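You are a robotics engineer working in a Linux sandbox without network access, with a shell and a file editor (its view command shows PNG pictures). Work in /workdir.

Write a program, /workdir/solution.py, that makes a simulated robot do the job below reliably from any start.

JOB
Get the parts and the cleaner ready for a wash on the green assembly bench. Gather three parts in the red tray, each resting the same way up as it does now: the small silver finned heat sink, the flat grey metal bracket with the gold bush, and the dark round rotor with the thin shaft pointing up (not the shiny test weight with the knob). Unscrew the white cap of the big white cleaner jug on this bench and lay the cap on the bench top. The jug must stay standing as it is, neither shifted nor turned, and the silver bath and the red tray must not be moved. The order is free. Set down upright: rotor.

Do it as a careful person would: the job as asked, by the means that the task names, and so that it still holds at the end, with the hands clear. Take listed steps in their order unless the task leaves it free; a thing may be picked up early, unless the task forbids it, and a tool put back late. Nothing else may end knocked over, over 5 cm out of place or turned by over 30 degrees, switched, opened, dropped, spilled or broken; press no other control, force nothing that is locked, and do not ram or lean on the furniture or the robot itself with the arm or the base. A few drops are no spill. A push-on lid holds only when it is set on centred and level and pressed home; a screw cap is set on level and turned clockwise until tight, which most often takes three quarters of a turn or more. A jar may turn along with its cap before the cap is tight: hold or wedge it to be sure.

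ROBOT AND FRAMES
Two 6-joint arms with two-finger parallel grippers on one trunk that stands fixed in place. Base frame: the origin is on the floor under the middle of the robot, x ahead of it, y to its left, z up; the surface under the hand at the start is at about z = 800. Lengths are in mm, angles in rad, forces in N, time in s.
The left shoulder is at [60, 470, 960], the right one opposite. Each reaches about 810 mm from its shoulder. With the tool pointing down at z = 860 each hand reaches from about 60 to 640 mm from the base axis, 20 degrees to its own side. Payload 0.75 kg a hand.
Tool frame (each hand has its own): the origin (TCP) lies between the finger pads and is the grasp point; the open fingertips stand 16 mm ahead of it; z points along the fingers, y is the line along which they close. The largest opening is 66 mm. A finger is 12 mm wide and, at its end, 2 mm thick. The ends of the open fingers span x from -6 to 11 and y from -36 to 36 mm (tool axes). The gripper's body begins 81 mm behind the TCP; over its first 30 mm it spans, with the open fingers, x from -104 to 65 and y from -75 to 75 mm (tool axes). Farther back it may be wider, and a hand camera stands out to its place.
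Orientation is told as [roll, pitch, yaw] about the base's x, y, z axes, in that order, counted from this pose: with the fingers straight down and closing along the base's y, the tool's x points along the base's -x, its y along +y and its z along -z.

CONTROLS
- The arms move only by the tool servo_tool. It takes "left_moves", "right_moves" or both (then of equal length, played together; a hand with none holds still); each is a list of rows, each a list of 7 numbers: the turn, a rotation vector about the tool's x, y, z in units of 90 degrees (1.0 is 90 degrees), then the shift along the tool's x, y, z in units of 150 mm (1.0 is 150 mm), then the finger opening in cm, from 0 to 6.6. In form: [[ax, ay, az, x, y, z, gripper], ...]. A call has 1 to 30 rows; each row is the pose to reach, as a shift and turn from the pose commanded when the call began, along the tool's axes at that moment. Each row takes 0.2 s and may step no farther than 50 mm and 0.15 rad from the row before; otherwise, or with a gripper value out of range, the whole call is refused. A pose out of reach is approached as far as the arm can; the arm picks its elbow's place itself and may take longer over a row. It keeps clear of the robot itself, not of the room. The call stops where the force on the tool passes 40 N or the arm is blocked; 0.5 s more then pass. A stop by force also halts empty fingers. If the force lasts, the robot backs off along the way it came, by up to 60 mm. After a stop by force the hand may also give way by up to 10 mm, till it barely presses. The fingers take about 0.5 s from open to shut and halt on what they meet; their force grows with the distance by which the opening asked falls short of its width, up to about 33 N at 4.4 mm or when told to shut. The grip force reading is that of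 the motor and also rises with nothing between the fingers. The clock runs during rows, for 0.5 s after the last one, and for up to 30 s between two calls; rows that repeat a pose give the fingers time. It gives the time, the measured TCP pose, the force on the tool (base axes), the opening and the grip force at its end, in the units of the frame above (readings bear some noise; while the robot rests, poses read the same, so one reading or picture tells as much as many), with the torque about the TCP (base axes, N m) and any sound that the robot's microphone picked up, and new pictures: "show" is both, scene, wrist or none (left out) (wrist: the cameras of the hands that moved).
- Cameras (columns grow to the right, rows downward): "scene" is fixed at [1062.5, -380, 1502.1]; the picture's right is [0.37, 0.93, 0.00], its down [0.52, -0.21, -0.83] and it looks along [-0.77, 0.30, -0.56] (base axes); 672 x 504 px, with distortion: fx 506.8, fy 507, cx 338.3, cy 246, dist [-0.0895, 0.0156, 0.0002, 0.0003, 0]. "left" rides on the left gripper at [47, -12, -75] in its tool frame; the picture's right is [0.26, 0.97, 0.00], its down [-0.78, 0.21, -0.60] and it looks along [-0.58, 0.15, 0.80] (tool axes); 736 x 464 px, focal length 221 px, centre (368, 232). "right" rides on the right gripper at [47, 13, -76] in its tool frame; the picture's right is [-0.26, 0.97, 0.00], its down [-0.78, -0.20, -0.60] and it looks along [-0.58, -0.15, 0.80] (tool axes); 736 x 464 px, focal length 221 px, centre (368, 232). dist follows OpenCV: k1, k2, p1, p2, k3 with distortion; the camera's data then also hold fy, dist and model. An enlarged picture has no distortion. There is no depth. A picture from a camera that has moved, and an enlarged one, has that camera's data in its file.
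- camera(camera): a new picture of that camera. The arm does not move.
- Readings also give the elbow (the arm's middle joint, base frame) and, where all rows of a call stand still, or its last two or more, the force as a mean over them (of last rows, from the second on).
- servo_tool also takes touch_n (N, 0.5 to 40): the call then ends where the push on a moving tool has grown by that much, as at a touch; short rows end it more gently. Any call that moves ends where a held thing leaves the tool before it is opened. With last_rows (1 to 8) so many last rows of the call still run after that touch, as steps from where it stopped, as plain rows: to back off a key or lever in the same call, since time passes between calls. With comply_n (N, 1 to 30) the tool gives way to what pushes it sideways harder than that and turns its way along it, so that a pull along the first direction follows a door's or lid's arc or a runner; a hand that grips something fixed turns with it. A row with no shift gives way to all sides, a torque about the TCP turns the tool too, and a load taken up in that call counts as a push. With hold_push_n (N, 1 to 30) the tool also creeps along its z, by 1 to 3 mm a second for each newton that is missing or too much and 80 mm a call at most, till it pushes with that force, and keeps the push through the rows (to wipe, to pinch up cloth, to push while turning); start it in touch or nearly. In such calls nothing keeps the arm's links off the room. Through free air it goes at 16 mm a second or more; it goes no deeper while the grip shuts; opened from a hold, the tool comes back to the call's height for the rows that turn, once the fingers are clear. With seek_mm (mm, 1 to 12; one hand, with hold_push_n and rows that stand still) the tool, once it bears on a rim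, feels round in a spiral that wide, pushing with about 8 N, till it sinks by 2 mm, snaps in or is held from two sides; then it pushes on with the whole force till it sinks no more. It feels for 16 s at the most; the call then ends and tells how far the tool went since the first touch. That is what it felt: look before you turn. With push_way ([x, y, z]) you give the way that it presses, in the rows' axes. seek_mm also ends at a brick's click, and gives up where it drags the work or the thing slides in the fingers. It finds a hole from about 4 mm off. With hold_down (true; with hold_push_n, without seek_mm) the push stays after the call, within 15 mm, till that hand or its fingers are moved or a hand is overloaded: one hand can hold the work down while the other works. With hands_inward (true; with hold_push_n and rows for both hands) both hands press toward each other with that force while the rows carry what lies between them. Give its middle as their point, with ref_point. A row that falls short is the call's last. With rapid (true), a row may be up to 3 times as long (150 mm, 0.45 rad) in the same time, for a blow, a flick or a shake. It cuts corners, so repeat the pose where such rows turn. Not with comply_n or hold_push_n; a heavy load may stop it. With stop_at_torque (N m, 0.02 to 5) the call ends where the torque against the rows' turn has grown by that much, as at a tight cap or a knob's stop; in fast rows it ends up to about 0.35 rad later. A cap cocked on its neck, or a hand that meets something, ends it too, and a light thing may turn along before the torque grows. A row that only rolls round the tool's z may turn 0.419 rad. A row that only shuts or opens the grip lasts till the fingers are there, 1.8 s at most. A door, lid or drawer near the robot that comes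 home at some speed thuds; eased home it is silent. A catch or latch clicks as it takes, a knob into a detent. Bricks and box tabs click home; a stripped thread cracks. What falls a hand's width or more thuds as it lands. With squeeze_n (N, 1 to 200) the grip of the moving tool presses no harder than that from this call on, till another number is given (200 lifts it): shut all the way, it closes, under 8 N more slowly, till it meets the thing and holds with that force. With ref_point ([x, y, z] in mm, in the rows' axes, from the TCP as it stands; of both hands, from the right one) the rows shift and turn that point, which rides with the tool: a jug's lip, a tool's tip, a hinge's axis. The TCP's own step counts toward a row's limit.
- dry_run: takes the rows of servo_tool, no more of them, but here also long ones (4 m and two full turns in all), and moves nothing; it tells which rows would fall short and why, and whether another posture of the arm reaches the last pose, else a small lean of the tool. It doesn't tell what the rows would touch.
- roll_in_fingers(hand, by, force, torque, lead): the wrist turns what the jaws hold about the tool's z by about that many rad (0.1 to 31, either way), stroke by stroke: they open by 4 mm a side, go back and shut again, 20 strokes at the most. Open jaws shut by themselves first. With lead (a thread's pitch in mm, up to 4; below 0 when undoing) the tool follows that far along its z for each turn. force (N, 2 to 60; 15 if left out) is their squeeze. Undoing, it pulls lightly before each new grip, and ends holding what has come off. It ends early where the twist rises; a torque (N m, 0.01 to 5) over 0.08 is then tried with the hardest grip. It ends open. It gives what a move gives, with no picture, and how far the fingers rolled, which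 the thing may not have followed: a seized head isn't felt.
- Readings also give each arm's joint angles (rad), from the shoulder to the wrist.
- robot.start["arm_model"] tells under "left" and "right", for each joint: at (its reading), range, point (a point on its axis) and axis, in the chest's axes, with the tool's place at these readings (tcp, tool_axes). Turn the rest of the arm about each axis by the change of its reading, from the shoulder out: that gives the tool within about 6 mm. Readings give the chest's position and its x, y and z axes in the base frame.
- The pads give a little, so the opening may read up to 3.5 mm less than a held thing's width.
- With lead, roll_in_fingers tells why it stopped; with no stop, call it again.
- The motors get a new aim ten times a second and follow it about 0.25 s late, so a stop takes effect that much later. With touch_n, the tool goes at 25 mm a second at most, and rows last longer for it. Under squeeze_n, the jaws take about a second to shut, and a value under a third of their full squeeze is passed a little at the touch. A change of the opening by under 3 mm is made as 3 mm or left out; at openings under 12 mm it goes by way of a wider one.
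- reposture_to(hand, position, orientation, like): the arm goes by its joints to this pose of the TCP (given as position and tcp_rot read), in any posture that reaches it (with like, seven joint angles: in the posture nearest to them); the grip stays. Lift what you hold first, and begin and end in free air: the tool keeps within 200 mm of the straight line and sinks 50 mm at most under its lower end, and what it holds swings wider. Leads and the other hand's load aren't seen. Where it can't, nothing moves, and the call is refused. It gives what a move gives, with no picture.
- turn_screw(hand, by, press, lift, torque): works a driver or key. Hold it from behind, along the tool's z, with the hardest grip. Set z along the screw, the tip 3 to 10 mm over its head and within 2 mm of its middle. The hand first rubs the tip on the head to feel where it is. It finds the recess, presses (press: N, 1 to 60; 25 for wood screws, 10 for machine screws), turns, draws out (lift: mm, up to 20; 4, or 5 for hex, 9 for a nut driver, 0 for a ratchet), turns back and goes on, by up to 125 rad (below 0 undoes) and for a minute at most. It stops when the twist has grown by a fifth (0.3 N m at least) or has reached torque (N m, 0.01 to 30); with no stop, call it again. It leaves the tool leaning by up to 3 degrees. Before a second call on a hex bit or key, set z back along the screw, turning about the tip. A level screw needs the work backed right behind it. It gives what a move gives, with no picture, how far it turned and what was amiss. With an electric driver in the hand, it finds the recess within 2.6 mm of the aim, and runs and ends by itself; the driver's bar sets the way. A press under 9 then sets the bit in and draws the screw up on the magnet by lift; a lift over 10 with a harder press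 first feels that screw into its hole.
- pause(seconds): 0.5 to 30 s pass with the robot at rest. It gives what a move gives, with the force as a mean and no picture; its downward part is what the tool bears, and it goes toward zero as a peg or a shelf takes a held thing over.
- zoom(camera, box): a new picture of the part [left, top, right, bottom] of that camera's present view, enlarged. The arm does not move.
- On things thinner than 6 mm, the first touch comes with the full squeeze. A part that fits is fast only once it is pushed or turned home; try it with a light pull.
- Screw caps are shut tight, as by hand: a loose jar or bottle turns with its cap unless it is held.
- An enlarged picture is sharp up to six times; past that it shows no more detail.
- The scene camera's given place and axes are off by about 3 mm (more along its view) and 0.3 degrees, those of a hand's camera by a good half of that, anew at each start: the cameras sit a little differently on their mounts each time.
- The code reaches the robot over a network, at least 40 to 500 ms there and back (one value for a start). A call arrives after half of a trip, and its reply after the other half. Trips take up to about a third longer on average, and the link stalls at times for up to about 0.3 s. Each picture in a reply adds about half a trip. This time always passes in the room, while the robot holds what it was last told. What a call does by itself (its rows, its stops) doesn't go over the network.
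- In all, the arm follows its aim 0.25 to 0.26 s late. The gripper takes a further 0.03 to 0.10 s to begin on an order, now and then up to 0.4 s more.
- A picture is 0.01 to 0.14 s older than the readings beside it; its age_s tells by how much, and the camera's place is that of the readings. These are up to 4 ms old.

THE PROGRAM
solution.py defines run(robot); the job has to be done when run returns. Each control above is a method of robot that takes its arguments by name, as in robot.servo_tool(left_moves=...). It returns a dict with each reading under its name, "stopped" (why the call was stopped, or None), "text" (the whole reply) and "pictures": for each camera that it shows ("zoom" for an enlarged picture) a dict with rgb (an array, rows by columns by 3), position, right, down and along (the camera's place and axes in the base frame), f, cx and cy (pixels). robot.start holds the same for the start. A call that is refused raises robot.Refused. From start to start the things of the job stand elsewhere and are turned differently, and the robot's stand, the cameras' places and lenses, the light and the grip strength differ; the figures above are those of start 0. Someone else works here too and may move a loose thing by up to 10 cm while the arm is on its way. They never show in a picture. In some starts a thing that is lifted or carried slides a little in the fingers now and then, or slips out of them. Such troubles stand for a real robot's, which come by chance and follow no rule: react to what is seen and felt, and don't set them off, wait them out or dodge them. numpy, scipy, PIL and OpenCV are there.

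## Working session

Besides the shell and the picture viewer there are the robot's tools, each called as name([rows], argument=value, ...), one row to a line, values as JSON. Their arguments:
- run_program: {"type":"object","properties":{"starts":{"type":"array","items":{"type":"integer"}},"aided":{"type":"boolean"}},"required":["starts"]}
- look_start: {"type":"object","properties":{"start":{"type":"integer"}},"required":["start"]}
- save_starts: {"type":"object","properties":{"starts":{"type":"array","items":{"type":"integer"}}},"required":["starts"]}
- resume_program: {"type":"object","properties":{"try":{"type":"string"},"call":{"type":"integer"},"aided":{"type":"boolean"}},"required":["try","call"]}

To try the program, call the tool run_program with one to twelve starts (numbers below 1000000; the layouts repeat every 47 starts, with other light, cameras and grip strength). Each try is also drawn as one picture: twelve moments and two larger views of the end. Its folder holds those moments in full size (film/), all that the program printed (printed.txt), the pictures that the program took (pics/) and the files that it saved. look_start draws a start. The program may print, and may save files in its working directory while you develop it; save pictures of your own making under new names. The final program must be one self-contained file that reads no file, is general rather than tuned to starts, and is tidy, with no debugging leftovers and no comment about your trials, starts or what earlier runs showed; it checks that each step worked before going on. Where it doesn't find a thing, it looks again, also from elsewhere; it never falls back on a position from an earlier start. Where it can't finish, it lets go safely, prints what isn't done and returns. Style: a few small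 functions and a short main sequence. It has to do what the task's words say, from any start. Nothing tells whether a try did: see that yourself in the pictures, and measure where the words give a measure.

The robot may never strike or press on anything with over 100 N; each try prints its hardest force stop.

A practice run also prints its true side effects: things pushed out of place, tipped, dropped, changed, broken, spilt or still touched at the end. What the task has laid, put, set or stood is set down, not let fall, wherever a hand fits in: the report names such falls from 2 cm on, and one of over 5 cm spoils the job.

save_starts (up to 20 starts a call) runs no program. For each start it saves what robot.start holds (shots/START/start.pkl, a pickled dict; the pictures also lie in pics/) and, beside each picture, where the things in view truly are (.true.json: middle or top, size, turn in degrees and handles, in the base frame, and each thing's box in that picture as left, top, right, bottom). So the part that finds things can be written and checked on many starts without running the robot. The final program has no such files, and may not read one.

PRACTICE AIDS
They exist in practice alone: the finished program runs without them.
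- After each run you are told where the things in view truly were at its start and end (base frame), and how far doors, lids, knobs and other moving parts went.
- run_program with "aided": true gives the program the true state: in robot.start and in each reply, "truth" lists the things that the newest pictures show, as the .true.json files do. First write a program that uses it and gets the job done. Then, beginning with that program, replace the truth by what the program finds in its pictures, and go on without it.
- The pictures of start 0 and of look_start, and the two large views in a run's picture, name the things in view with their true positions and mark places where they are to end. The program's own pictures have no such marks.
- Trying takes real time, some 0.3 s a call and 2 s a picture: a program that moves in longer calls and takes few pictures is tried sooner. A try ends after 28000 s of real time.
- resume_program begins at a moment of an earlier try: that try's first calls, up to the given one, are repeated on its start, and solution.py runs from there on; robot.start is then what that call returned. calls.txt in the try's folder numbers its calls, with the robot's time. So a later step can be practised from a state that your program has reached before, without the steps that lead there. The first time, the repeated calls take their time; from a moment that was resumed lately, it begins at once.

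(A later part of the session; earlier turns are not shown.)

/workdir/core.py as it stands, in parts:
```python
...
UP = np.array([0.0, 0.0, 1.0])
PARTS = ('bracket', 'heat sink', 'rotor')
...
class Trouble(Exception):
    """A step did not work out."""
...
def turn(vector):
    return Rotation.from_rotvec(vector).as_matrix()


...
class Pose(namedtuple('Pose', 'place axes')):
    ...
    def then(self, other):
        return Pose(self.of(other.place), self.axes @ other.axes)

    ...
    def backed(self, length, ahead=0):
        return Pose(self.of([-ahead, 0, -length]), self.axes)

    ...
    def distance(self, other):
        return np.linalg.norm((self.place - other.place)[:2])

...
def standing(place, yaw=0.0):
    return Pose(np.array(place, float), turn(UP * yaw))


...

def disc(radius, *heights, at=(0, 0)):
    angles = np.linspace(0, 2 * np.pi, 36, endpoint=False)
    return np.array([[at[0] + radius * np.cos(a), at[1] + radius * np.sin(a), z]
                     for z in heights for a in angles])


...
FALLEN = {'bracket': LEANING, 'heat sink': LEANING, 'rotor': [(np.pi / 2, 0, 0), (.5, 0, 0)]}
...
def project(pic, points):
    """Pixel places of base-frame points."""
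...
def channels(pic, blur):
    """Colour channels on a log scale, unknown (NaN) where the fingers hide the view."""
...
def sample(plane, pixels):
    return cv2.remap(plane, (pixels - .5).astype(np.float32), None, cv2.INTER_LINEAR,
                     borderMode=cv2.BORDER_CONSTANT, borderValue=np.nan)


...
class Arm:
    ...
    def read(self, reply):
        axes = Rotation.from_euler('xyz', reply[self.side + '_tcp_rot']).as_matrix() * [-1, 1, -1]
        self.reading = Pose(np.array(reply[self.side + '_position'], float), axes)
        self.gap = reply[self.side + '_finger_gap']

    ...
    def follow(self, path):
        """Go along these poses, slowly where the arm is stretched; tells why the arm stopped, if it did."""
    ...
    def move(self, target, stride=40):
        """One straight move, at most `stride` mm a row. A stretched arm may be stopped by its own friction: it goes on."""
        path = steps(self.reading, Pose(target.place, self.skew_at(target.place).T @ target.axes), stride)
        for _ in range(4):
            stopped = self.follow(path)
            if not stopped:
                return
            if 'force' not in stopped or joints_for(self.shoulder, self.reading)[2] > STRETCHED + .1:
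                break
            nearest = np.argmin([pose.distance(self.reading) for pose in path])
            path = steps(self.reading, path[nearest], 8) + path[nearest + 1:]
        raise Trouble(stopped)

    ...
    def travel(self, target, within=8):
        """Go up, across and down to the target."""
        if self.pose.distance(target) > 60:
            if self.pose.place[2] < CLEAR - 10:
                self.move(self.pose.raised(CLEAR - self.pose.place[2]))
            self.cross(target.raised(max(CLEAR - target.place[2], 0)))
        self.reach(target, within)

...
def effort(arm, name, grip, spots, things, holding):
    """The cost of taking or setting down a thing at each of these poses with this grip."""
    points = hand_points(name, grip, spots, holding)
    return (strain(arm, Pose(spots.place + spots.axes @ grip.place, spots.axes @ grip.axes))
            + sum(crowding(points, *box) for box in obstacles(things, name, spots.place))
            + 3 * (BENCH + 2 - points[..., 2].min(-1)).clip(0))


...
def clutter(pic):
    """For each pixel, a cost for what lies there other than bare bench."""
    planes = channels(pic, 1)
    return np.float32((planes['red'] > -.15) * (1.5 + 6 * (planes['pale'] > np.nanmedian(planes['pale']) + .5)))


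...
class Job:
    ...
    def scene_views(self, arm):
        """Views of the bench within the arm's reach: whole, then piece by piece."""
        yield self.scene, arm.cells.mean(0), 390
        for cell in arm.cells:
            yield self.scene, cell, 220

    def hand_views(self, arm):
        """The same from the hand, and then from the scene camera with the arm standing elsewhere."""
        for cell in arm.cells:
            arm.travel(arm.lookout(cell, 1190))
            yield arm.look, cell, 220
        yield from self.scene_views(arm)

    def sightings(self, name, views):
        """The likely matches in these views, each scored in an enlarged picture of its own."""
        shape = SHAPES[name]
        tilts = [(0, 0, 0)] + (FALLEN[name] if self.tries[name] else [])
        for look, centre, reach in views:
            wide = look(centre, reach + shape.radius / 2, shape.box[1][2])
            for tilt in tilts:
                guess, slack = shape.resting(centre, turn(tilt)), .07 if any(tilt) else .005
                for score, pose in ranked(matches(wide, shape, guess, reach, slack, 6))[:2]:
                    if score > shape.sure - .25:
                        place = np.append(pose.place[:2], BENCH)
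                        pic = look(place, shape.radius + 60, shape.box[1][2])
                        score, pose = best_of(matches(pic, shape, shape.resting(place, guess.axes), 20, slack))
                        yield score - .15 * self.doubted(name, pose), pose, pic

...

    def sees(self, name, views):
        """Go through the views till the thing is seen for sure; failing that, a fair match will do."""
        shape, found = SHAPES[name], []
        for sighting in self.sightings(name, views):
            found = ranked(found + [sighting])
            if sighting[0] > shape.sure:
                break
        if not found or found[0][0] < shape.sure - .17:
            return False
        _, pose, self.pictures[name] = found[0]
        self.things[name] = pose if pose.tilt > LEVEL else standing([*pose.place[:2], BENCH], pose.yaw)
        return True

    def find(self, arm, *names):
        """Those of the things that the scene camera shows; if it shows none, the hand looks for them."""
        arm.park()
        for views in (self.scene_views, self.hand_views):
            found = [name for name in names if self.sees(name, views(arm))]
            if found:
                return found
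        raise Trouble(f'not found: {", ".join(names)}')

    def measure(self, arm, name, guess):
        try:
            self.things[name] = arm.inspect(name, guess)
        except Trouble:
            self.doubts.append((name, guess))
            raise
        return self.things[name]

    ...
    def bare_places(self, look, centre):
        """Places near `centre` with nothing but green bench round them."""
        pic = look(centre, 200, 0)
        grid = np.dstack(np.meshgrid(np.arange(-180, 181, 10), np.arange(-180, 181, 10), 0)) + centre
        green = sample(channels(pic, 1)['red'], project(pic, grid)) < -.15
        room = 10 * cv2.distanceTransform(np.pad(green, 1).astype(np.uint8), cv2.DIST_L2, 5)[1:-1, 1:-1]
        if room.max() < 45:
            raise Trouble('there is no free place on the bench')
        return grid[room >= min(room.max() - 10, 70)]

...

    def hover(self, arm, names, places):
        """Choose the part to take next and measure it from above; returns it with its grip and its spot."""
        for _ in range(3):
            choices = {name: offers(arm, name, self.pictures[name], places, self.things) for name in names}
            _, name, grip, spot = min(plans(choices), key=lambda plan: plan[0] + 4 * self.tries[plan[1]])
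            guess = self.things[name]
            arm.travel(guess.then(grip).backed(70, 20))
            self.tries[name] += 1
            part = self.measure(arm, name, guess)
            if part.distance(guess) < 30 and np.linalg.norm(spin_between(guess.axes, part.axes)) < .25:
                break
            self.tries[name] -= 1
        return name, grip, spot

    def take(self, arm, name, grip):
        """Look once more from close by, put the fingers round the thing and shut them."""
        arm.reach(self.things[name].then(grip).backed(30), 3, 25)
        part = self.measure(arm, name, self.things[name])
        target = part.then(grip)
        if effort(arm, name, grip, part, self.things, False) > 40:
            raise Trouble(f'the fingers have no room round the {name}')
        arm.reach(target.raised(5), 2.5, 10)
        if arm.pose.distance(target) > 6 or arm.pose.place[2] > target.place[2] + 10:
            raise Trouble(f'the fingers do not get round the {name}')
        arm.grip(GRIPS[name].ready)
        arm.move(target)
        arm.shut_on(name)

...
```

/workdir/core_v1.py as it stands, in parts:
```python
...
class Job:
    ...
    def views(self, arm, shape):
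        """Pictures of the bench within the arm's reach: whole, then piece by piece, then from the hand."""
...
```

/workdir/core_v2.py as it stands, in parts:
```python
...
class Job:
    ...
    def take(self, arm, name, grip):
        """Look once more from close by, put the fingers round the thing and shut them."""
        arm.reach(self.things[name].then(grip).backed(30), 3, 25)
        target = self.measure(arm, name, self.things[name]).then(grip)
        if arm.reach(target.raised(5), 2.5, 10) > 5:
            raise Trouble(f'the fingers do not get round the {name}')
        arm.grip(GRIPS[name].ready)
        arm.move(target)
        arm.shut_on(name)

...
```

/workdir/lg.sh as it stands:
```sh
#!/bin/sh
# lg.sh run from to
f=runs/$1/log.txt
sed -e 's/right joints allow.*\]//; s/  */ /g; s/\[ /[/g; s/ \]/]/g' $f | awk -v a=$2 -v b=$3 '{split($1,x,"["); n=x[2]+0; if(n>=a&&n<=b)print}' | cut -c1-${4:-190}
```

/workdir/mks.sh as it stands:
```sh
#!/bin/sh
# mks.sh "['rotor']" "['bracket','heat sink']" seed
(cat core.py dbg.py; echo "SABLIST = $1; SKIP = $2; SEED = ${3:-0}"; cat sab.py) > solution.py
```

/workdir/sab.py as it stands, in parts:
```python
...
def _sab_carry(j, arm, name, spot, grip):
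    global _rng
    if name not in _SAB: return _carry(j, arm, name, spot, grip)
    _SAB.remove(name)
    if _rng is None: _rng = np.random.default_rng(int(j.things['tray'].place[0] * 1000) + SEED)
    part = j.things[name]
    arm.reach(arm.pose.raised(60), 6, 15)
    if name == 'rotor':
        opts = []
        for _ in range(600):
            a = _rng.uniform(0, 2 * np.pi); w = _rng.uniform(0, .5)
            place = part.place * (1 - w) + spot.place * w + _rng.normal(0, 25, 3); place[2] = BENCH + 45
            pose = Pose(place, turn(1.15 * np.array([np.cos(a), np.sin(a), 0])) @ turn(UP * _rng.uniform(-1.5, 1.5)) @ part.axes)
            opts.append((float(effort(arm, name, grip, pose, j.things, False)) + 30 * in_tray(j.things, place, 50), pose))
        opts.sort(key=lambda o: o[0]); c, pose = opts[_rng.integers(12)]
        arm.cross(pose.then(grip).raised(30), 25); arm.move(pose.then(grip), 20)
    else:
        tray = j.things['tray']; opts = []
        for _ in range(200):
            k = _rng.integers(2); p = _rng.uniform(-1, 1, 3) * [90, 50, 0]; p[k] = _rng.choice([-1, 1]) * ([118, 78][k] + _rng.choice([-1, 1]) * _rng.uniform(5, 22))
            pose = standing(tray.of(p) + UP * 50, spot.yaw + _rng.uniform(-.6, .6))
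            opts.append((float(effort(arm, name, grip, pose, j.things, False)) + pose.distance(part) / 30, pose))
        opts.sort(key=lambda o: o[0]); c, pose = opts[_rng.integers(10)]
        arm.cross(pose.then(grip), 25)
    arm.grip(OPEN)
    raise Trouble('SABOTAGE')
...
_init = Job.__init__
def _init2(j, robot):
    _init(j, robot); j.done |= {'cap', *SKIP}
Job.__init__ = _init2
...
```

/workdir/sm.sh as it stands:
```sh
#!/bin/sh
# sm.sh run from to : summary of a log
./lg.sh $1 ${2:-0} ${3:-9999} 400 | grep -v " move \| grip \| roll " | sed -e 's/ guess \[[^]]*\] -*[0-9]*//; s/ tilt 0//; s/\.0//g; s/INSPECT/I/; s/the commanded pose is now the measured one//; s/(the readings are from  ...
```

```bash
cd /workdir && python - <<'E'
s=open('core.py').read()
def rep(old,new):
    global s
    assert s.count(old)==1,(s.count(old),old)
    s=s.replace(old,new)
rep("""        for _ in range(4):
            stopped = self.follow(path)""","""        for _ in range(7):
            stopped = self.follow(path)""")
rep('''    def sightings(self, name, views):''','''    def changed_views(self, arm):
        """Close views of the places where something has come to lie since the start."""
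        before, now = self.robot.start['pictures']['scene'], self.robot.camera(camera='scene')['pictures']['scene']
        change = np.max([np.abs(plane - channels(before, 1)[key]) for key, plane in channels(now, 1).items()], 0)
        grid = grid_round(arm.cells.mean(0), 390)
        fresh = sample(change * (clutter(now) > 0), project(now, grid + UP * 15 - self.scene_shift)) > .4
        count, blobs = cv2.connectedComponents(cv2.morphologyEx(np.uint8(fresh), cv2.MORPH_OPEN, np.ones((2, 2))))
        for blob in (standing(grid[blobs == k].mean(0)) for k in range(1, count)):
            if all(blob.distance(self.things[name]) > 30 for name in self.done.intersection(PARTS)):
                yield self.scene, blob.place, 40

    def sightings(self, name, views, tilts):''')
rep("""        tilts = [(0, 0, 0)] + (FALLEN[name] if self.tries[name] else [])
""","")
rep("def sees(self, name, views):","def sees(self, name, views, tilts=((0, 0, 0),)):")
rep("self.sightings(name, views):","self.sightings(name, views, tilts):")
rep("""        for views in (self.scene_views, self.hand_views):
            found = [name for name in names if self.sees(name, views(arm))]
            if found:
                return found
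        raise Trouble(f'not found: {", ".join(names)}')
""","""        found = [name for name in names if self.sees(name, self.scene_views(arm))
                 or (self.tries[name] and self.sees(name, self.changed_views(arm), FALLEN[name]))]
        found = found or [name for name in names if self.sees(name, self.hand_views(arm))]
        if not found:
            raise Trouble(f'not found: {", ".join(names)}')
        return found
""")
rep("""        grid = np.dstack(np.meshgrid(np.arange(-180, 181, 10), np.arange(-180, 181, 10), 0)) + centre
        green = sample(channels(pic, 1)['red'], project(pic, grid)) < -.15
""","""        grid = grid_round(centre, 180)
        green = sample(clutter(pic), project(pic, grid)) == 0
""")
rep("""def disc(radius""","""def grid_round(centre, reach):
    ticks = np.arange(-reach, reach + 1, 10)
    return np.dstack(np.meshgrid(ticks, ticks, 0)) + centre


def disc(radius""")
rep("""    return np.float32((planes['red'] > -.15) * (1.5""","""    return np.float32(~(planes['red'] < -.15) * (1.5""")
rep("""            guess = self.things[name]
            arm.travel(guess.then(grip).backed(70, 20))
""","""            guess = self.things[name]
            self.check_room(arm, name, grip)
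            arm.travel(guess.then(grip).backed(70, 20))
""")
rep("""        part = self.measure(arm, name, self.things[name])
        target = part.then(grip)
        if effort(arm, name, grip, part, self.things, False) > 40:
            raise Trouble(f'the fingers have no room round the {name}')
""","""        target = self.measure(arm, name, self.things[name]).then(grip)
        self.check_room(arm, name, grip)
""")
rep('''    def hover(self''','''    def check_room(self, arm, name, grip):
        if effort(arm, name, grip, self.things[name], self.things, False) > 60:
            self.doubts.append((name, self.things[name]))
            raise Trouble(f'the hand has no room at the {name}')

    def hover(self''')
open('core.py','w').write(s)
d=open('sab.py').read()
d=d.replace("turn(1.15 *","turn(1.4 *").replace("_init(j, robot); j.done","_init(j, robot); j.find(j.left, 'bath'); j.done")
open('sab.py','w').write(d)
E
./mks.sh "['rotor','bracket','heat sink']" "[]"; python -c "import solution"; rm -f log.txt
```

```text
(no output)
```

run_program(starts=[4,6,8,10], aided=true)

```text
start 4: the program ran to its end; ended at 935 s after 635 calls; force stops 0; side effects: rough sink tipped; picture: runs/027_start4/film.png
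truly, at the start (base frame, mm): heat sink middle [550.0, -185.0, 811.0], turned 124.0 degrees; tray middle [475.0, 13.0, 811.0], turned -68.0 degrees; bracket middle [571.0, -334.0, 811.0], turned -89.0 degrees; magnet rotor middle [692.0, -319.0, 825.0], turned -166.0 degrees; cleaner jug middle [499.0, 305.0, 997.0], turned 0.0 degrees; assembly bench top top [754.0, 500.0, 800.0], turned -90.0 degrees; cleaner jug cap middle [454.0, 305.0, 1108.0], turned 0.0 degrees; ultrasonic bath middle [495.0, 309.0, 890.0], turned 0.0 degrees
truly, at the end (base frame, mm): heat sink middle [520.0, -22.0, 824.0], turned 107.0 degrees; tray middle [474.0, 15.0, 811.0], turned -68.0 degrees; bracket middle [462.0, 74.0, 815.0], turned -162.0 degrees; magnet rotor middle [466.0, -41.0, 829.0], turned 0.0 degrees; cleaner jug middle [499.0, 305.0, 997.0], turned 0.0 degrees; assembly bench top top [754.0, 500.0, 800.0], turned -90.0 degrees; cleaner jug cap middle [454.0, 305.0, 1108.0], turned 0.0 degrees; ultrasonic bath middle [495.0, 309.0, 890.0], turned 0.0 degrees
truly, parts that move: bracket bush slides from 0 (shut) to 8 (open) mm: 0 at the start, 0 to 0 on the way, 0 at the end; ultrasonic bath timer knob turns from 0 (shut) to 270 (open) degrees: 0 at the start, 0 to 0 on the way, 0 at the end; ultrasonic bath power button slides from 0 (shut) to 2 (open) mm: -0 at the start, -0 to -0 on the way, -0 at the end; control unit lid turns from 0 (shut) to 110 (open) degrees: -0 at the start, -0 to -0 on the way, -0 at the end; connector pin row slides from 0 (shut) to 6 (open) mm: 0 at the start, 0 to 0 on the way, 0 at the end; control unit screw slides from 0 (shut) to 6 (open) mm: 6 at the start, 6 to 6 on the way, 6 at the end; ioniser power switch turns from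 0 (shut) to 90 (open) degrees: 0 at the start, 0 to 0 on the way, 0 at the end; control unit lid turns from 0 (shut) to 110 (open) degrees: -0 at the start, -0 to -0 on the way, -0 at the end
gather: SABOTAGE
gather: SABOTAGE
gather: SABOTAGE
gather: the hand does not see the rotor where it was expected
gather: the hand does not see the rotor where it was expected
gather: the hand does not see the heat sink where it was expected
gather: the hand does not see the heat sink where it was expected

start 6: the program ran to its end; ended at 280 s after 255 calls; force stops 0; side effects: none; picture: runs/027_start6/film.png
truly, at the start (base frame, mm): heat sink middle [414.0, -355.0, 811.0], turned 141.0 degrees; tray middle [373.0, -163.0, 811.0], turned -119.0 degrees; bracket middle [328.0, -474.0, 811.0], turned 37.0 degrees; magnet rotor middle [500.0, -390.0, 825.0], turned 104.0 degrees; cleaner jug middle [349.0, 152.0, 997.0], turned 0.0 degrees; assembly bench top top [604.0, 350.0, 800.0], turned -90.0 degrees; cleaner jug cap middle [304.0, 152.0, 1108.0], turned 0.0 degrees; bracket bush middle [328.0, -474.0, 823.0], slid to 0.0 (shut 0.0, open 8.0); ultrasonic bath middle [345.0, 156.0, 890.0], turned 0.0 degrees; cover middle [549.0, 521.0, 805.0], turned -89.0 degrees; loaded housing middle [545.0, 379.0, 811.0], turned -90.0 degrees; circuit board middle [545.0, 379.0, 810.0], turned -90.0 degrees
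truly, at the end (base frame, mm): heat sink middle [374.0, -162.0, 815.0], turned -121.0 degrees; tray middle [373.0, -163.0, 811.0], turned -119.0 degrees; bracket middle [339.0, -218.0, 815.0], turned -31.0 degrees; magnet rotor middle [416.0, -104.0, 829.0], turned 31.0 degrees; cleaner jug middle [349.0, 152.0, 997.0], turned 0.0 degrees; assembly bench top top [604.0, 350.0, 800.0], turned -90.0 degrees; cleaner jug cap middle [304.0, 152.0, 1108.0], turned 0.0 degrees; bracket bush middle [339.0, -218.0, 827.0], slid to 0.0 (shut 0.0, open 8.0); ultrasonic bath middle [345.0, 156.0, 890.0], turned 0.0 degrees; cover middle [549.0, 521.0, 805.0], turned -89.0 degrees; loaded housing middle [545.0, 379.0, 811.0], turned -90.0 degrees; circuit board middle [545.0, 379.0, 810.0], turned -90.0 degrees
truly, parts that move: bracket bush slides from 0 (shut) to 8 (open) mm: 0 at the start, 0 to 0 on the way, 0 at the end; control unit screw slides from 0 (shut) to 6 (open) mm: 6 at the start, 0 to 6 on the way, 6 at the end; ultrasonic bath timer knob turns from 0 (shut) to 270 (open) degrees: 0 at the start, 0 to 0 on the way, 0 at the end; control unit lid turns from 0 (shut) to 110 (open) degrees: -0 at the start, -0 to -0 on the way, -0 at the end; ultrasonic bath power button slides from 0 (shut) to 2 (open) mm: -0 at the start, -0 to -0 on the way, -0 at the end; connector pin row slides from 0 (shut) to 6 (open) mm: 0 at the start, 0 to 0 on the way, 0 at the end; ioniser power switch turns from 0 (shut) to 90 (open) degrees: 0 at the start, 0 to 0 on the way, 0 at the end; ioniser rotor turns from 0 (shut) to 360 (open) degrees: -0 at the start, -0 to -0 on the way, -0 at the end
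gather: SABOTAGE
gather: stopped in row 6 (right hand): the held thing left the tool; the commanded pose is now the measured one
gather: SABOTAGE

start 8: the program ran to its end; ended at 854 s after 609 calls; force stops 0; side effects: rough sink tipped; picture: runs/027_start8/film.png
truly, at the start (base frame, mm): heat sink middle [357.0, -506.0, 811.0], turned 121.0 degrees; tray middle [349.0, -113.0, 811.0], turned -132.0 degrees; bracket middle [557.0, -457.0, 811.0], turned 75.0 degrees; magnet rotor middle [572.0, -302.0, 825.0], turned 29.0 degrees; cleaner jug middle [349.0, 154.0, 997.0], turned 0.0 degrees; cleaner jug cap middle [304.0, 154.0, 1108.0], turned 0.0 degrees; bracket bush middle [557.0, -457.0, 823.0], slid to 0.0 (shut 0.0, open 8.0); ultrasonic bath middle [345.0, 158.0, 890.0], turned 0.0 degrees; cover middle [549.0, 523.0, 805.0], turned -89.0 degrees; loaded housing middle [545.0, 381.0, 811.0], turned -90.0 degrees; circuit board middle [545.0, 381.0, 810.0], turned -90.0 degrees
truly, at the end (base frame, mm): heat sink middle [296.0, -234.0, 820.0], turned -43.0 degrees; tray middle [356.0, -106.0, 811.0], turned -129.0 degrees; bracket middle [395.0, -67.0, 815.0], turned -12.0 degrees; magnet rotor middle [367.0, -131.0, 829.0], turned 47.0 degrees; cleaner jug middle [349.0, 154.0, 997.0], turned 0.0 degrees; cleaner jug cap middle [304.0, 154.0, 1108.0], turned 0.0 degrees; ultrasonic bath middle [345.0, 158.0, 890.0], turned 0.0 degrees; cover middle [549.0, 523.0, 805.0], turned -89.0 degrees; loaded housing middle [545.0, 381.0, 811.0], turned -90.0 degrees; circuit board middle [545.0, 381.0, 810.0], turned -90.0 degrees
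truly, parts that move: bracket bush slides from 0 (shut) to 8 (open) mm: 0 at the start, 0 to 0 on the way, 0 at the end; control unit screw slides from 0 (shut) to 6 (open) mm: 6 at the start, 0 to 6 on the way, 0 at the end; ultrasonic bath power button slides from 0 (shut) to 2 (open) mm: -0 at the start, -0 to -0 on the way, -0 at the end; control unit lid turns from 0 (shut) to 110 (open) degrees: -0 at the start, -0 to -0 on the way, -0 at the end; connector pin row slides from 0 (shut) to 6 (open) mm: 0 at the start, 0 to 0 on the way, 0 at the end; ultrasonic bath timer knob turns from 0 (shut) to 270 (open) degrees: 0 at the start, 0 to 0 on the way, 0 at the end; ioniser power switch turns from 0 (shut) to 90 (open) degrees: 0 at the start, 0 to 0 on the way, 0 at the end; ioniser rotor turns from 0 (shut) to 360 (open) degrees: -0 at the start, -0 to -0 on the way, -0 at the end
gather: SABOTAGE
gather: SABOTAGE
gather: SABOTAGE
gather: the hand has no room at the bracket
gather: the hand does not see the heat sink where it was expected
gather: the fingers missed the heat sink
gather: the hand has no room at the heat sink
gather: the hand has no room at the heat sink
Not done: the heat sink is not known to be in its place.

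start 10: the program ran to its end; ended at 327 s after 278 calls; force stops 1, the hardest at 40 N; side effects: none; picture: runs/027_start10/film.png
truly, at the start (base frame, mm): heat sink middle [400.0, -246.0, 811.0], turned -97.0 degrees; tray middle [433.0, -46.0, 811.0], turned 31.0 degrees; bracket middle [498.0, -368.0, 811.0], turned 32.0 degrees; magnet rotor middle [637.0, -104.0, 825.0], turned -117.0 degrees; cleaner jug middle [449.0, 266.0, 997.0], turned 0.0 degrees; assembly bench top top [704.0, 350.0, 800.0], turned -90.0 degrees; cleaner jug cap middle [404.0, 266.0, 1108.0], turned 0.0 degrees; ultrasonic bath middle [445.0, 270.0, 890.0], turned 0.0 degrees; bracket bush middle [498.0, -368.0, 823.0], slid to 0.0 (shut 0.0, open 8.0)
truly, at the end (base frame, mm): heat sink middle [368.0, -74.0, 815.0], turned -60.0 degrees; tray middle [432.0, -45.0, 811.0], turned 30.0 degrees; bracket middle [428.0, -48.0, 815.0], turned 104.0 degrees; magnet rotor middle [505.0, -24.0, 829.0], turned -125.0 degrees; cleaner jug middle [449.0, 266.0, 997.0], turned 0.0 degrees; assembly bench top top [704.0, 350.0, 800.0], turned -90.0 degrees; cleaner jug cap middle [404.0, 266.0, 1108.0], turned 0.0 degrees; ultrasonic bath middle [445.0, 270.0, 890.0], turned 0.0 degrees
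truly, parts that move: bracket bush slides from 0 (shut) to 8 (open) mm: 0 at the start, 0 to 0 on the way, 0 at the end; ultrasonic bath timer knob turns from 0 (shut) to 270 (open) degrees: 0 at the start, 0 to 0 on the way, 0 at the end; control unit screw slides from 0 (shut) to 6 (open) mm: 6 at the start, 0 to 6 on the way, 6 at the end; control unit lid turns from 0 (shut) to 110 (open) degrees: -0 at the start, -0 to -0 on the way, -0 at the end; connector pin row slides from 0 (shut) to 6 (open) mm: 0 at the start, 0 to 0 on the way, 0 at the end; control unit lid turns from 0 (shut) to 110 (open) degrees: -0 at the start, -0 to -0 on the way, -0 at the end; control unit lid turns from 0 (shut) to 110 (open) degrees: -0 at the start, -0 to -0 on the way, -0 at the end; ioniser power switch turns from 0 (shut) to 90 (open) degrees: 0 at the start, 0 to 0 on the way, 0 at the end
gather: SABOTAGE
gather: SABOTAGE
gather: SABOTAGE
```

```bash
cd /workdir; for s in 4 8; do echo == $s; ./sm.sh 027_start$s 15 999 175 | grep -v " tray \[0\|TRAY\|CARRY" | sed -n '/SABOT/,$p' | sed 's/ skew.*//' | cut -c1-165; done
```

```text
== 4
[30 54s] SAYS gather: SABOTAGE
[45 76s] FIND bracket [0.94, 0.92] [573.5 -343.2 800.] 92 true [571, -334, 811] -89
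[56 76s] FIND heat sink [0.6, 0.48, 0.49, 0.33, 0.53, 0.48, 0.45, 0.3, 0.57, 0.44, 0.49] [512.8 -149.2 800.] 69 true [512, -147, 820] -111 tilt 90
[58 76s] FIND rotor [0.93, 0.88] [694.1 -327.4 800.] -0 true [692, -319, 825] -166
[62 102s] I 5 rotor [0.84, 0.84, 0.84, 0.84, 0.84] [686.3 -320. 800.2] 0 true [692, -319, 825] -166
[62 102s] PLAN rotor angle 15 lean 0.44 effort 0 8 spot [532.1 -26.3 799.4] 15 clear 37 15
[64 104s] I 6 rotor [0.78, 0.78, 0.78, 0.78, 0.79] [687.5 -319.9 799.] 0 true [692, -319, 825] -166
[76 130s] SAYS gather: SABOTAGE
[91 154s] FIND bracket [0.94, 0.92] [573.5 -342.7 800.] 92 true [571, -334, 811] -89
[103 154s] FIND heat sink [0.58, 0.48, 0.49, 0.33, 0.51, 0.48, 0.48, 0.37, 0.31, 0.58, 0.45, 0.48] [512.9 -148.5 800.] 69 true [512, -147, 820] -111 tilt 90
[116 154s] FIND rotor [0.71, 0.57, 0.52, 0.5, 0.64, 0.58, 0.59, 0.62, 0.52, 0.48, 0.63, 0.52] False true [623, -204, 818] -76 tilt 90
[127 154s] FIND rotor [0.63, 0.64, 0.58, 0.64, 0.64, 0.64, 0.59, 0.61, 0.6, 0.6, 0.61, 0.62] [620.9 -205.8 808.9] 172 TILT 26 true [623, -204, 818] -76 tilt 90
[131 198s] I 8 bracket [0.93] [567.5 -336.9 803.1] 92 true [571, -334, 811] -89
[131 198s] PLAN bracket angle 0 lean 0.55 effort 1 8 spot [448.4 48.2 799.5] 15 clear 93 17
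[133 201s] I 9 bracket [0.88] [567.8 -336.5 802.4] 92 true [571, -334, 811] -89
[141 214s] MOVED tray [475, 13, 811] -68 [474, 15, 811] -68
[141 216s] SAYS gather: SABOTAGE
[160 237s] FIND bracket [0.57, 0.38, 0.32, 0.36, 0.42, 0.44] False true [568, -117, 832] 158 tilt 27
[165 237s] FIND bracket [0.27, 0.29, 0.28, 0.27, 0.41, 0.63, 0.64, 0.44, 0.83, 0.83] [567. -129.8 825.2] 165 TILT 27 true [568, -117, 832] 158 tilt 27
[179 237s] FIND heat sink [0.57, 0.48, 0.48, 0.37, 0.31, 0.32, 0.56, 0.47, 0.46, 0.38, 0.31, 0.5] [511.9 -151.9 800.] 67 true [510, -150, 820] -112 tilt 90
[192 237s] FIND rotor [0.76, 0.58, 0.57, 0.53, 0.38, 0.67, 0.56, 0.58, 0.58, 0.52, 0.68, 0.58] False true [623, -204, 818] -76 tilt 90
[202 237s] FIND rotor [0.67, 0.67, 0.64, 0.66, 0.67, 0.66, 0.71, 0.61, 0.56, 0.53, 0.56] [621.3 -206.2 808.4] 172 TILT 26 true [623, -204, 818] -76 tilt 90
[206 295s] I 11 rotor [0.54, 0.46, 0.5, 0.51, 0.46] the hand does not see the rotor where it was expected TILT 26 true [623, -204, 818] -76 tilt 90
[206 295s] SAYS gather: the hand does not see the rotor where it was expected
[226 317s] FIND bracket [0.58, 0.36, 0.38, 0.32, 0.38, 0.42, 0.48, 0.38] False true [568, -117, 832] 158 tilt 27
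[231 317s] FIND bracket [0.26, 0.29, 0.29, 0.24, 0.44, 0.64, 0.63, 0.45, 0.84, 0.83] [566.5 -129.5 825.] 165 TILT 27 true [568, -117, 832] 158 tilt 27
[245 317s] FIND heat sink [0.57, 0.48, 0.46, 0.39, 0.31, 0.55, 0.43, 0.49, 0.39, 0.32, 0.31, 0.57] [511.5 -151.6 800.] 67 true [510, -150, 820] -112 tilt 90
[257 317s] FIND rotor [0.74, 0.58, 0.57, 0.5, 0.67, 0.58, 0.57, 0.59, 0.53, 0.67, 0.58, 0.58] False true [623, -204, 818] -76 tilt 90
[267 317s] FIND rotor [0.67, 0.65, 0.68, 0.66, 0.67, 0.67, 0.55, 0.57, 0.56, 0.51, 0.57] [626.6 -214.8 824.8] 13 TILT 96 true [623, -204, 818] -76 tilt 90
[272 376s] I 13 rotor [0.7, 0.7, 0.7, 0.7, 0.7] [621.2 -210.8 824.5] 105 TILT 90 TILT 96 true [623, -204, 818] -76 tilt 90
[272 376s] PLAN rotor angle -105 lean 1.4 effort 2 7 spot [630.1 -284.9 800.] 165 clear 16 69
[277 384s] I 14 rotor [0.6, 0.6, 0.59, 0.61, 0.61] [621.8 -211.1 819.7] 94 TILT 91 TILT 90 true [623, -204, 818] -76 tilt 90
[296 418s] I 15 rotor [0.55, 0.52, 0.53, 0.54, 0.55] the hand does not see the rotor where it was expected true [644, -275, 818] -36 tilt 90
[296 418s] SAYS gather: the hand does not see the rotor where it was expected
[315 439s] FIND bracket [0.55, 0.37, 0.32, 0.37, 0.43, 0.45, 0.39] False true [568, -117, 832] 158 tilt 27
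[321 439s] FIND bracket [0.25, 0.23, 0.23, 0.24, 0.41, 0.63, 0.64, 0.46, 0.42, 0.84, 0.83] [567.1 -129.7 824.9] 165 TILT 27 true [568, -117, 832] 158 tilt 27
[334 439s] FIND heat sink [0.56, 0.49, 0.48, 0.37, 0.31, 0.55, 0.44, 0.49, 0.39, 0.31, 0.58, 0.42] [512. -151.9 800.] 67 true [510, -150, 820] -112 tilt 90
[345 439s] FIND rotor [0.73, 0.59, 0.58, 0.49, 0.67, 0.58, 0.58, 0.48, 0.66, 0.58, 0.58] False true [644, -275, 818] -36 tilt 90
[353 439s] FIND rotor [0.64, 0.62, 0.64, 0.49, 0.71, 0.59, 0.56, 0.55, 0.56] [663.4 -266.5 823.8] -36 TILT 89 true [644, -275, 818] -36 tilt 90
[358 492s] I 17 rotor [0.73, 0.71, 0.56, 0.74, 0.73] [655. -252.5 823.] 77 TILT 91 TILT 89 true [644, -275, 818] -36 tilt 90
[358 492s] PLAN rotor angle 75 lean -0.6 effort 2 6 spot [480.1 -344.9 800.] -60 clear 60 55
[360 495s] I 18 rotor [0.84, 0.84, 0.84, 0.84, 0.84] [654.6 -252.6 822.8] 133 TILT 92 TILT 91 true [644, -275, 818] -36 tilt 90
[375 521s] I 19 rotor [0.84, 0.83, 0.85, 0.85, 0.83] [482.4 -340.9 809.6] -60 true [479, -342, 825] 0
[376 525s] TEXT right hand out of reach, approached as far as the arm can: row 9 (row 9: joint 5 at its end (1 is at the shoulder); short by 10 mm and 0 rad) / 
[386 530s] FIND bracket [0.56, 0.37, 0.32, 0.37, 0.37, 0.46, 0.37, 0.36] False true [568, -117, 832] 158 tilt 27
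[392 530s] FIND bracket [0.21, 0.18, 0.21, 0.22, 0.43, 0.64, 0.64, 0.45, 0.39, 0.83, 0.83] [567.3 -129.8 825.2] 165 TILT 27 true [568, -117, 832] 158 tilt 27
[404 530s] FIND heat sink [0.56, 0.49, 0.5, 0.34, 0.55, 0.43, 0.48, 0.4, 0.31, 0.58, 0.44, 0.42] [512.4 -151.9 800.] 67 true [510, -150, 820] -112 tilt 90
[406 530s] FIND rotor [0.89, 0.85] [481.1 -351.5 800.] -0 true [479, -342, 825] 0
[413 574s] I 20 heat sink [0.33, 0.32, 0.39, 0.32, 0.34] the hand does not see the heat sink where it was expected true [510, -150, 820] -112 tilt 90
[413 574s] SAYS gather: the hand does not see the heat sink where it was expected
[436 600s] FIND bracket [0.56, 0.38, 0.36, 0.3, 0.38, 0.37, 0.46, 0.38] False true [568, -117, 832] 158 tilt 27
[442 600s] FIND bracket [0.21, 0.2, 0.2, 0.23, 0.42, 0.63, 0.64, 0.46, 0.38, 0.83, 0.84] [566.6 -129.8 825.] 165 TILT 27 true [568, -117, 832] 158 tilt 27
[454 600s] FIND heat sink [0.57, 0.44, 0.42, 0.33, 0.55, 0.41, 0.42, 0.38, 0.31, 0.57, 0.49, 0.47] False true [510, -150, 820] -112 tilt 90
[458 600s] FIND heat sink [0.2, 0.19, 0.17, 0.2, 0.48, 0.62] [514.5 -152.4 803.8] -120 TILT 24 true [510, -150, 820] -112 tilt 90
[460 600s] FIND rotor [0.89, 0.85] [480.7 -351.5 800.] -0 true [479, -342, 825] 0
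[467 657s] I 22 bracket [0.79, 0.79, 0.78, 0.79, 0.79] [562.7 -124.3 822.2] 164 TILT 28 TILT 27 true [568, -117, 832] 158 tilt 27
[467 657s] PLAN bracket angle -137 lean 0.77 effort 3 10 spot [462.4 65.5 799.] -165 clear 8 18
[472 666s] I 23 bracket [0.73, 0.73, 0.72, 0.73, 0.72] [562.4 -124.5 822.] 164 TILT 28 TILT 28 true [568, -117, 832] 158 tilt 27
[493 700s] I 24 bracket [0.72, 0.73, 0.72, 0.72, 0.73] [461.1 66.5 799.6] -161 true [463, 74, 815] -162
[508 708s] FIND heat sink [0.6, 0.44, 0.5, 0.38, 0.31, 0.51, 0.49, 0.5, 0.3, 0.62, 0.46, 0.45] False true [509, -152, 820] -113 tilt 90
[512 708s] FIND heat sink [0.21, 0.17, 0.2, 0.2, 0.63, 0.64] [512.1 -154.1 802.4] -120 TILT 24 true [509, -152, 820] -113 tilt 90
[514 708s] FIND rotor [0.89, 0.85] [480.7 -351.5 800.] -0 true [479, -342, 825] 0
[520 744s] I 25 heat sink [0.43, 0.38, 0.37, 0.42, 0.31] the hand does not see the heat sink where it was expected TILT 24 true [509, -152, 820] -113 tilt 90
[520 744s] SAYS gather: the hand does not see the heat sink where it was expected
[535 768s] I 27 bracket [0.9] [462.4 65.4 801.4] -162 true [463, 74, 815] -162
[548 774s] FIND heat sink [0.61, 0.45, 0.44, 0.28, 0.51, 0.49, 0.5, 0.3, 0.55, 0.46, 0.45] False true [509, -152, 820] -113 tilt 90
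[559 774s] FIND heat sink [0.21, 0.17, 0.18, 0.19, 0.64, 0.64, 0.64, 0.51, 0.51, 0.51, 0.7, 0.67] [513.1 -152.2 803.3] -122 TILT 25 true [509, -152, 820] -113 tilt 9
[561 774s] FIND rotor [0.89, 0.85] [480.5 -351.4 800.] -0 true [479, -342, 825] 0
[566 818s] I 28 heat sink [0.43, 0.47, 0.51, 0.45, 0.51] [511.6 -153.4 811.] -118 TILT 21 TILT 25 true [509, -152, 820] -113 tilt 90
[566 818s] PLAN heat sink angle -90 lean 0.44 effort 3 11 spot [522.1 -28.3 798.6] 105 clear 10 15
[571 825s] I 29 heat sink [0.53, 0.53, 0.52, 0.52, 0.53] [508.9 -154.2 814.2] -118 TILT 15 TILT 21 true [509, -152, 820] -113 tilt 90
[592 862s] I 30 heat sink [0.41, 0.41, 0.41, 0.43, 0.42] [520.5 -31.1 798.] 91 true [520, -22, 824] 107 tilt 90
[597 871s] FIND rotor [0.89, 0.85] [480.5 -351.3 800.] -0 true [479, -342, 825] 0
[604 883s] I 31 rotor [0.86] [472.7 -344.7 803.7] -0 true [479, -342, 825] 0
[604 883s] PLAN rotor angle 30 lean 0.11 effort 0 11 spot [466.6 -50.9 798.6] -0 clear 126 13
[609 889s] I 32 rotor [0.83, 0.83, 0.83, 0.83, 0.84] [473.6 -344.5 802.3] -0 true [479, -342, 825] 0
[632 926s] I 33 rotor [0.87] [465.2 -46.6 807.7] -0 true [466, -41, 829] 0
[635 935s] END
== 8
[40 56s] SAYS gather: SABOTAGE
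[70 82s] FIND bracket [0.68, 0.44, 0.36, 0.5, 0.43, 0.55, 0.43, 0.46, 0.44, 0.37] False true [400, -244, 823] 109 tilt 13
[79 82s] FIND bracket [0.33, 0.3, 0.34, 0.29, 0.59, 0.61, 0.47, 0.48, 0.48, 0.47, 0.5, 0.57] [403.9 -242.2 809.7] 112 TILT 20 true [400, -244, 823] 109 tilt 13
[81 82s] FIND heat sink [0.86, 0.82] [362.3 -503.8 800.] 120 true [357, -506, 811] 121
[83 82s] FIND rotor [0.85, 0.82] [580.9 -300.5 800.] -0 true [572, -302, 825] 29
[87 118s] I 5 rotor [0.91] [571.4 -302.5 804.3] -0 true [572, -302, 825] 29
[87 118s] PLAN rotor angle 15 lean 0 effort 0 1 spot [309. -102.9 805.7] -45 clear 77 17
[91 123s] I 6 rotor [0.83, 0.83, 0.83, 0.84, 0.84] [570.4 -302.9 803.1] 0 true [572, -302, 825] 29
[99 139s] SAYS gather: SABOTAGE
[129 167s] FIND bracket [0.67, 0.43, 0.29, 0.47, 0.44, 0.53, 0.43, 0.38, 0.42] False true [400, -244, 823] 109 tilt 13
[138 167s] FIND bracket [0.34, 0.29, 0.35, 0.31, 0.57, 0.59, 0.47, 0.48, 0.5, 0.5, 0.55, 0.55] [402.4 -241.5 810.4] 111 TILT 21 true [400, -244, 823] 109 tilt 13
[140 167s] FIND heat sink [0.87, 0.82] [360.5 -503.8 800.] 121 true [357, -506, 811] 121
[152 167s] FIND rotor [0.66, 0.47, 0.48, 0.58, 0.46, 0.44, 0.54, 0.48, 0.48, 0.48, 0.52, 0.38] False true [488, -241, 818] 25 tilt 90
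[162 167s] FIND rotor [0.44, 0.39, 0.5, 0.54, 0.56, 0.5, 0.72, 0.73, 0.74, 0.58, 0.57, 0.55] [487.3 -210.2 823.] -174 TILT 91 true [488, -241, 818] 25 tilt 90
[167 221s] I 8 rotor [0.69, 0.69, 0.68, 0.69, 0.68] [484.5 -219. 820.6] 121 TILT 90 TILT 91 true [488, -241, 818] 25 tilt 90
[167 221s] PLAN rotor angle 75 lean -0.6 effort 7 6 spot [480. -385. 800.] -60 clear 5 46
[171 226s] I 9 rotor [0.8, 0.81, 0.79, 0.79, 0.79] [482.8 -220.2 820.5] 130 TILT 91 TILT 90 true [488, -241, 818] 25 tilt 90
[185 252s] I 10 rotor [0.87] [482.5 -385.1 803.3] -60 true [479, -386, 825] 1
[186 256s] TEXT right hand out of reach, approached as far as the arm can: row 10 (row 10: joint 5 at its end (1 is at the shoulder); short by 7 mm and 0 rad) / 
[197 261s] FIND bracket [0.62, 0.44, 0.37, 0.46, 0.45, 0.47, 0.4, 0.43, 0.4] False true [400, -244, 823] 110 tilt 13
[203 261s] FIND bracket [0.31, 0.29, 0.36, 0.29, 0.58, 0.59, 0.45, 0.49, 0.44, 0.54, 0.56] [402. -242.3 809.7] 112 TILT 21 true [400, -244, 823] 110 tilt 13
[205 261s] FIND heat sink [0.87, 0.82] [360.4 -503.8 800.] 121 true [357, -506, 811] 121
[207 261s] FIND rotor [0.86, 0.83] [485.2 -383.8 800.] 0 true [479, -386, 825] 1
[211 290s] I 11 heat sink [0.88] [358.7 -505.5 800.5] 121 true [357, -506, 811] 121
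[211 290s] PLAN heat sink angle 180 lean 0 effort 0 1 spot [344.9 -150.9 805.1] -45 clear 51 25
[213 292s] I 12 heat sink [0.89] [357.7 -505.1 800.8] 121 true [357, -506, 811] 121
[225 316s] SAYS gather: SABOTAGE
[257 346s] FIND bracket [0.61, 0.43, 0.49, 0.43, 0.4, 0.54, 0.43, 0.4, 0.39, 0.39] False true [400, -244, 823] 110 tilt 13
[269 346s] FIND bracket [0.34, 0.31, 0.32, 0.29, 0.29, 0.33, 0.33, 0.26, 0.66, 0.64, 0.42, 0.54] [298.8 -212.3 812.7] -40 TILT 33 true [400, -244, 823] 110 tilt 13
[283 346s] FIND heat sink [0.51, 0.42, 0.28, 0.52, 0.46, 0.41, 0.47, 0.47, 0.43, 0.39, 0.4, 0.37] [278. -260.2 800.] 131 true [278, -249, 820] -50 tilt 90
[285 346s] FIND rotor [0.85, 0.82] [486.8 -384.5 800.] 0 true [479, -386, 825] 1
[286 346s] SAYS gather: the hand has no room at the bracket
[314 415s] FIND bracket [0.67, 0.41, 0.29, 0.51, 0.42, 0.5, 0.42, 0.4, 0.44, 0.41] False true [400, -244, 823] 110 tilt 13
[325 415s] FIND bracket [0.33, 0.31, 0.36, 0.3, 0.26, 0.3, 0.31, 0.27, 0.66, 0.65, 0.41, 0.6] [403.4 -242.7 809.8] 112 TILT 21 true [400, -244, 823] 110 tilt 13
[340 415s] FIND heat sink [0.51, 0.42, 0.28, 0.5, 0.42, 0.45, 0.49, 0.45, 0.43, 0.39, 0.4, 0.27] [277.9 -260.1 800.] 129 true [278, -249, 820] -50 tilt 90
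[342 415s] FIND rotor [0.84, 0.82] [486.5 -384.1 800.] 0 true [479, -386, 825] 1
[346 468s] I 15 bracket [0.62, 0.62, 0.74, 0.7, 0.64] [399.6 -240.9 810.7] 112 TILT 19 TILT 21 true [400, -244, 823] 110 tilt 13
[346 468s] PLAN bracket angle 0 lean 0 effort 1 1 spot [391.8 -71. 805.2] -15 clear 21 23
[350 474s] I 16 bracket [0.92] [400.9 -242.1 812.9] 111 TILT 15 TILT 19 true [400, -244, 823] 110 tilt 13
[367 502s] I 17 bracket [0.93] [392.5 -71.9 805.2] -15 true [392, -72, 815] -15
[385 510s] FIND heat sink [0.51, 0.45, 0.27, 0.49, 0.46, 0.4, 0.49, 0.46, 0.45, 0.37, 0.38, 0.4] [278. -259.9 800.] 130 true [278, -249, 820] -50 tilt 90
[387 510s] FIND rotor [0.84, 0.82] [486.5 -384.1 800.] 0 true [479, -386, 825] 1
[391 535s] I 18 heat sink [0.3, 0.29, 0.28, 0.29, 0.29] the hand does not see the heat sink where it was expected true [278, -249, 820] -50 tilt 90
[391 535s] SAYS gather: the hand does not see the heat sink where it was expected
[410 558s] I 20 bracket [0.85] [393.7 -76.2 804.7] -15 true [392, -72, 815] -15
[426 563s] FIND heat sink [0.51, 0.44, 0.29, 0.49, 0.46, 0.5, 0.46, 0.44, 0.41, 0.4, 0.39, 0.43] False true [278, -249, 820] -50 tilt 90
[431 563s] FIND heat sink [0.27, 0.25, 0.26, 0.28, 0.27, 0.26, 0.26, 0.25, 0.55, 0.63] [285.5 -248.3 807.5] -42 TILT 20 true [278, -249, 820] -50 tilt 90
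[433 563s] FIND rotor [0.84, 0.82] [491.7 -377.4 800.] 0 true [479, -386, 825] 1
[437 599s] I 21 heat sink [0.45, 0.45, 0.46, 0.45, 0.46] [285.9 -246.2 815.8] -43 TILT 22 TILT 20 true [278, -249, 820] -50 tilt 90
[437 599s] PLAN heat sink angle 0 lean 0 effort 3 1 spot [358.1 -136.8 806.7] 90 clear 10 15
[439 603s] I 22 heat sink [0.46, 0.47, 0.37, 0.48, 0.43] [292. -246.5 814.3] -42 TILT 25 TILT 22 true [278, -249, 820] -50 tilt 90
[446 613s] MOVED tray [349, -113, 811] -132 [355, -107, 811] -129
[446 614s] SAYS gather: the fingers missed the heat sink
[469 641s] I 24 bracket [0.87] [396.6 -72.7 805.8] -13 true [395, -67, 815] -12
[486 647s] FIND heat sink [0.54, 0.5, 0.45, 0.55, 0.49, 0.47, 0.53, 0.5, 0.49, 0.41, 0.39, 0.38] False true [296, -234, 820] -43 tilt 90
[491 647s] FIND heat sink [0.28, 0.27, 0.27, 0.27, 0.28, 0.27, 0.23, 0.25, 0.74, 0.72] [291.5 -247.4 811.] -38 TILT 21 true [296, -234, 820] -43 tilt 90
[493 647s] FIND rotor [0.85, 0.82] [477.3 -396. 800.] 0 true [479, -386, 825] 1
[497 684s] I 25 rotor [0.83, 0.82, 0.84, 0.83, 0.83] [477.3 -387.1 804.5] -0 true [479, -386, 825] 1
[497 684s] PLAN rotor angle 15 lean 0 effort 0 1 spot [364.7 -134. 802.6] 45 clear 114 13
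[501 690s] I 26 rotor [0.82, 0.82, 0.82, 0.82, 0.82] [477.7 -386.6 803.] -0 true [479, -386, 825] 1
[516 714s] I 27 rotor [0.84, 0.83, 0.84, 0.84, 0.83] [365.8 -134.8 807.5] 45 true [367, -131, 829] 47
[532 722s] FIND heat sink [0.57, 0.48, 0.48, 0.54, 0.46, 0.47, 0.53, 0.48, 0.47, 0.4, 0.4, 0.27] False true [296, -234, 820] -43 tilt 90
[536 722s] FIND heat sink [0.26, 0.23, 0.26, 0.27, 0.73, 0.73] [292. -246.4 811.8] -38 TILT 21 true [296, -234, 820] -43 tilt 90
[540 750s] I 28 heat sink [0.41, 0.49, 0.42, 0.44, 0.47] [293.7 -240.4 814.] -44 TILT 18 TILT 21 true [296, -234, 820] -43 tilt 90
[540 750s] PLAN heat sink angle 0 lean 0 effort 3 0 spot [311. -167.4 802.6] 45 clear 9 18
[543 755s] I 29 heat sink [0.42, 0.51, 0.41, 0.47, 0.44] [311.1 -231.1 813.2] -42 TILT 16 TILT 18 true [296, -234, 820] -43 tilt 90
[543 755s] SAYS gather: the hand has no room at the heat sink
[564 780s] I 31 bracket [0.84] [396.6 -72.5 805.9] -13 true [395, -67, 815] -12
[565 780s] I 32 rotor [0.85, 0.85, 0.85, 0.86, 0.85] [361. -140.2 804.4] 45 true [367, -131, 829] 47
[581 787s] FIND heat sink [0.57, 0.49, 0.49, 0.54, 0.47, 0.46, 0.54, 0.49, 0.47, 0.41, 0.39, 0.29] False true [296, -234, 820] -43 tilt 90
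[594 787s] FIND heat sink [0.26, 0.27, 0.26, 0.26, 0.73, 0.72, 0.73, 0.46, 0.42, 0.37, 0.43, 0.38] [296.5 -241.6 811.4] -38 TILT 21 true [296, -234, 820] -43 tilt 90
[598 835s] I 33 heat sink [0.53, 0.52, 0.53, 0.53, 0.52] [295.7 -238. 811.9] -44 TILT 24 TILT 21 true [296, -234, 820] -43 tilt 90
[598 835s] PLAN heat sink angle 90 lean 0 effort 3 0 spot [308.1 -155.5 804.] -45 clear 14 17
[603 842s] I 34 heat sink [0.51, 0.51, 0.54, 0.55, 0.53] [300.3 -234.9 810.6] -45 TILT 33 TILT 24 true [296, -234, 820] -43 tilt 90
[603 842s] SAYS gather: the hand has no room at the heat sink
[609 854s] SAYS Not done: the heat sink is not known to be in its place.
[609 854s] END
```

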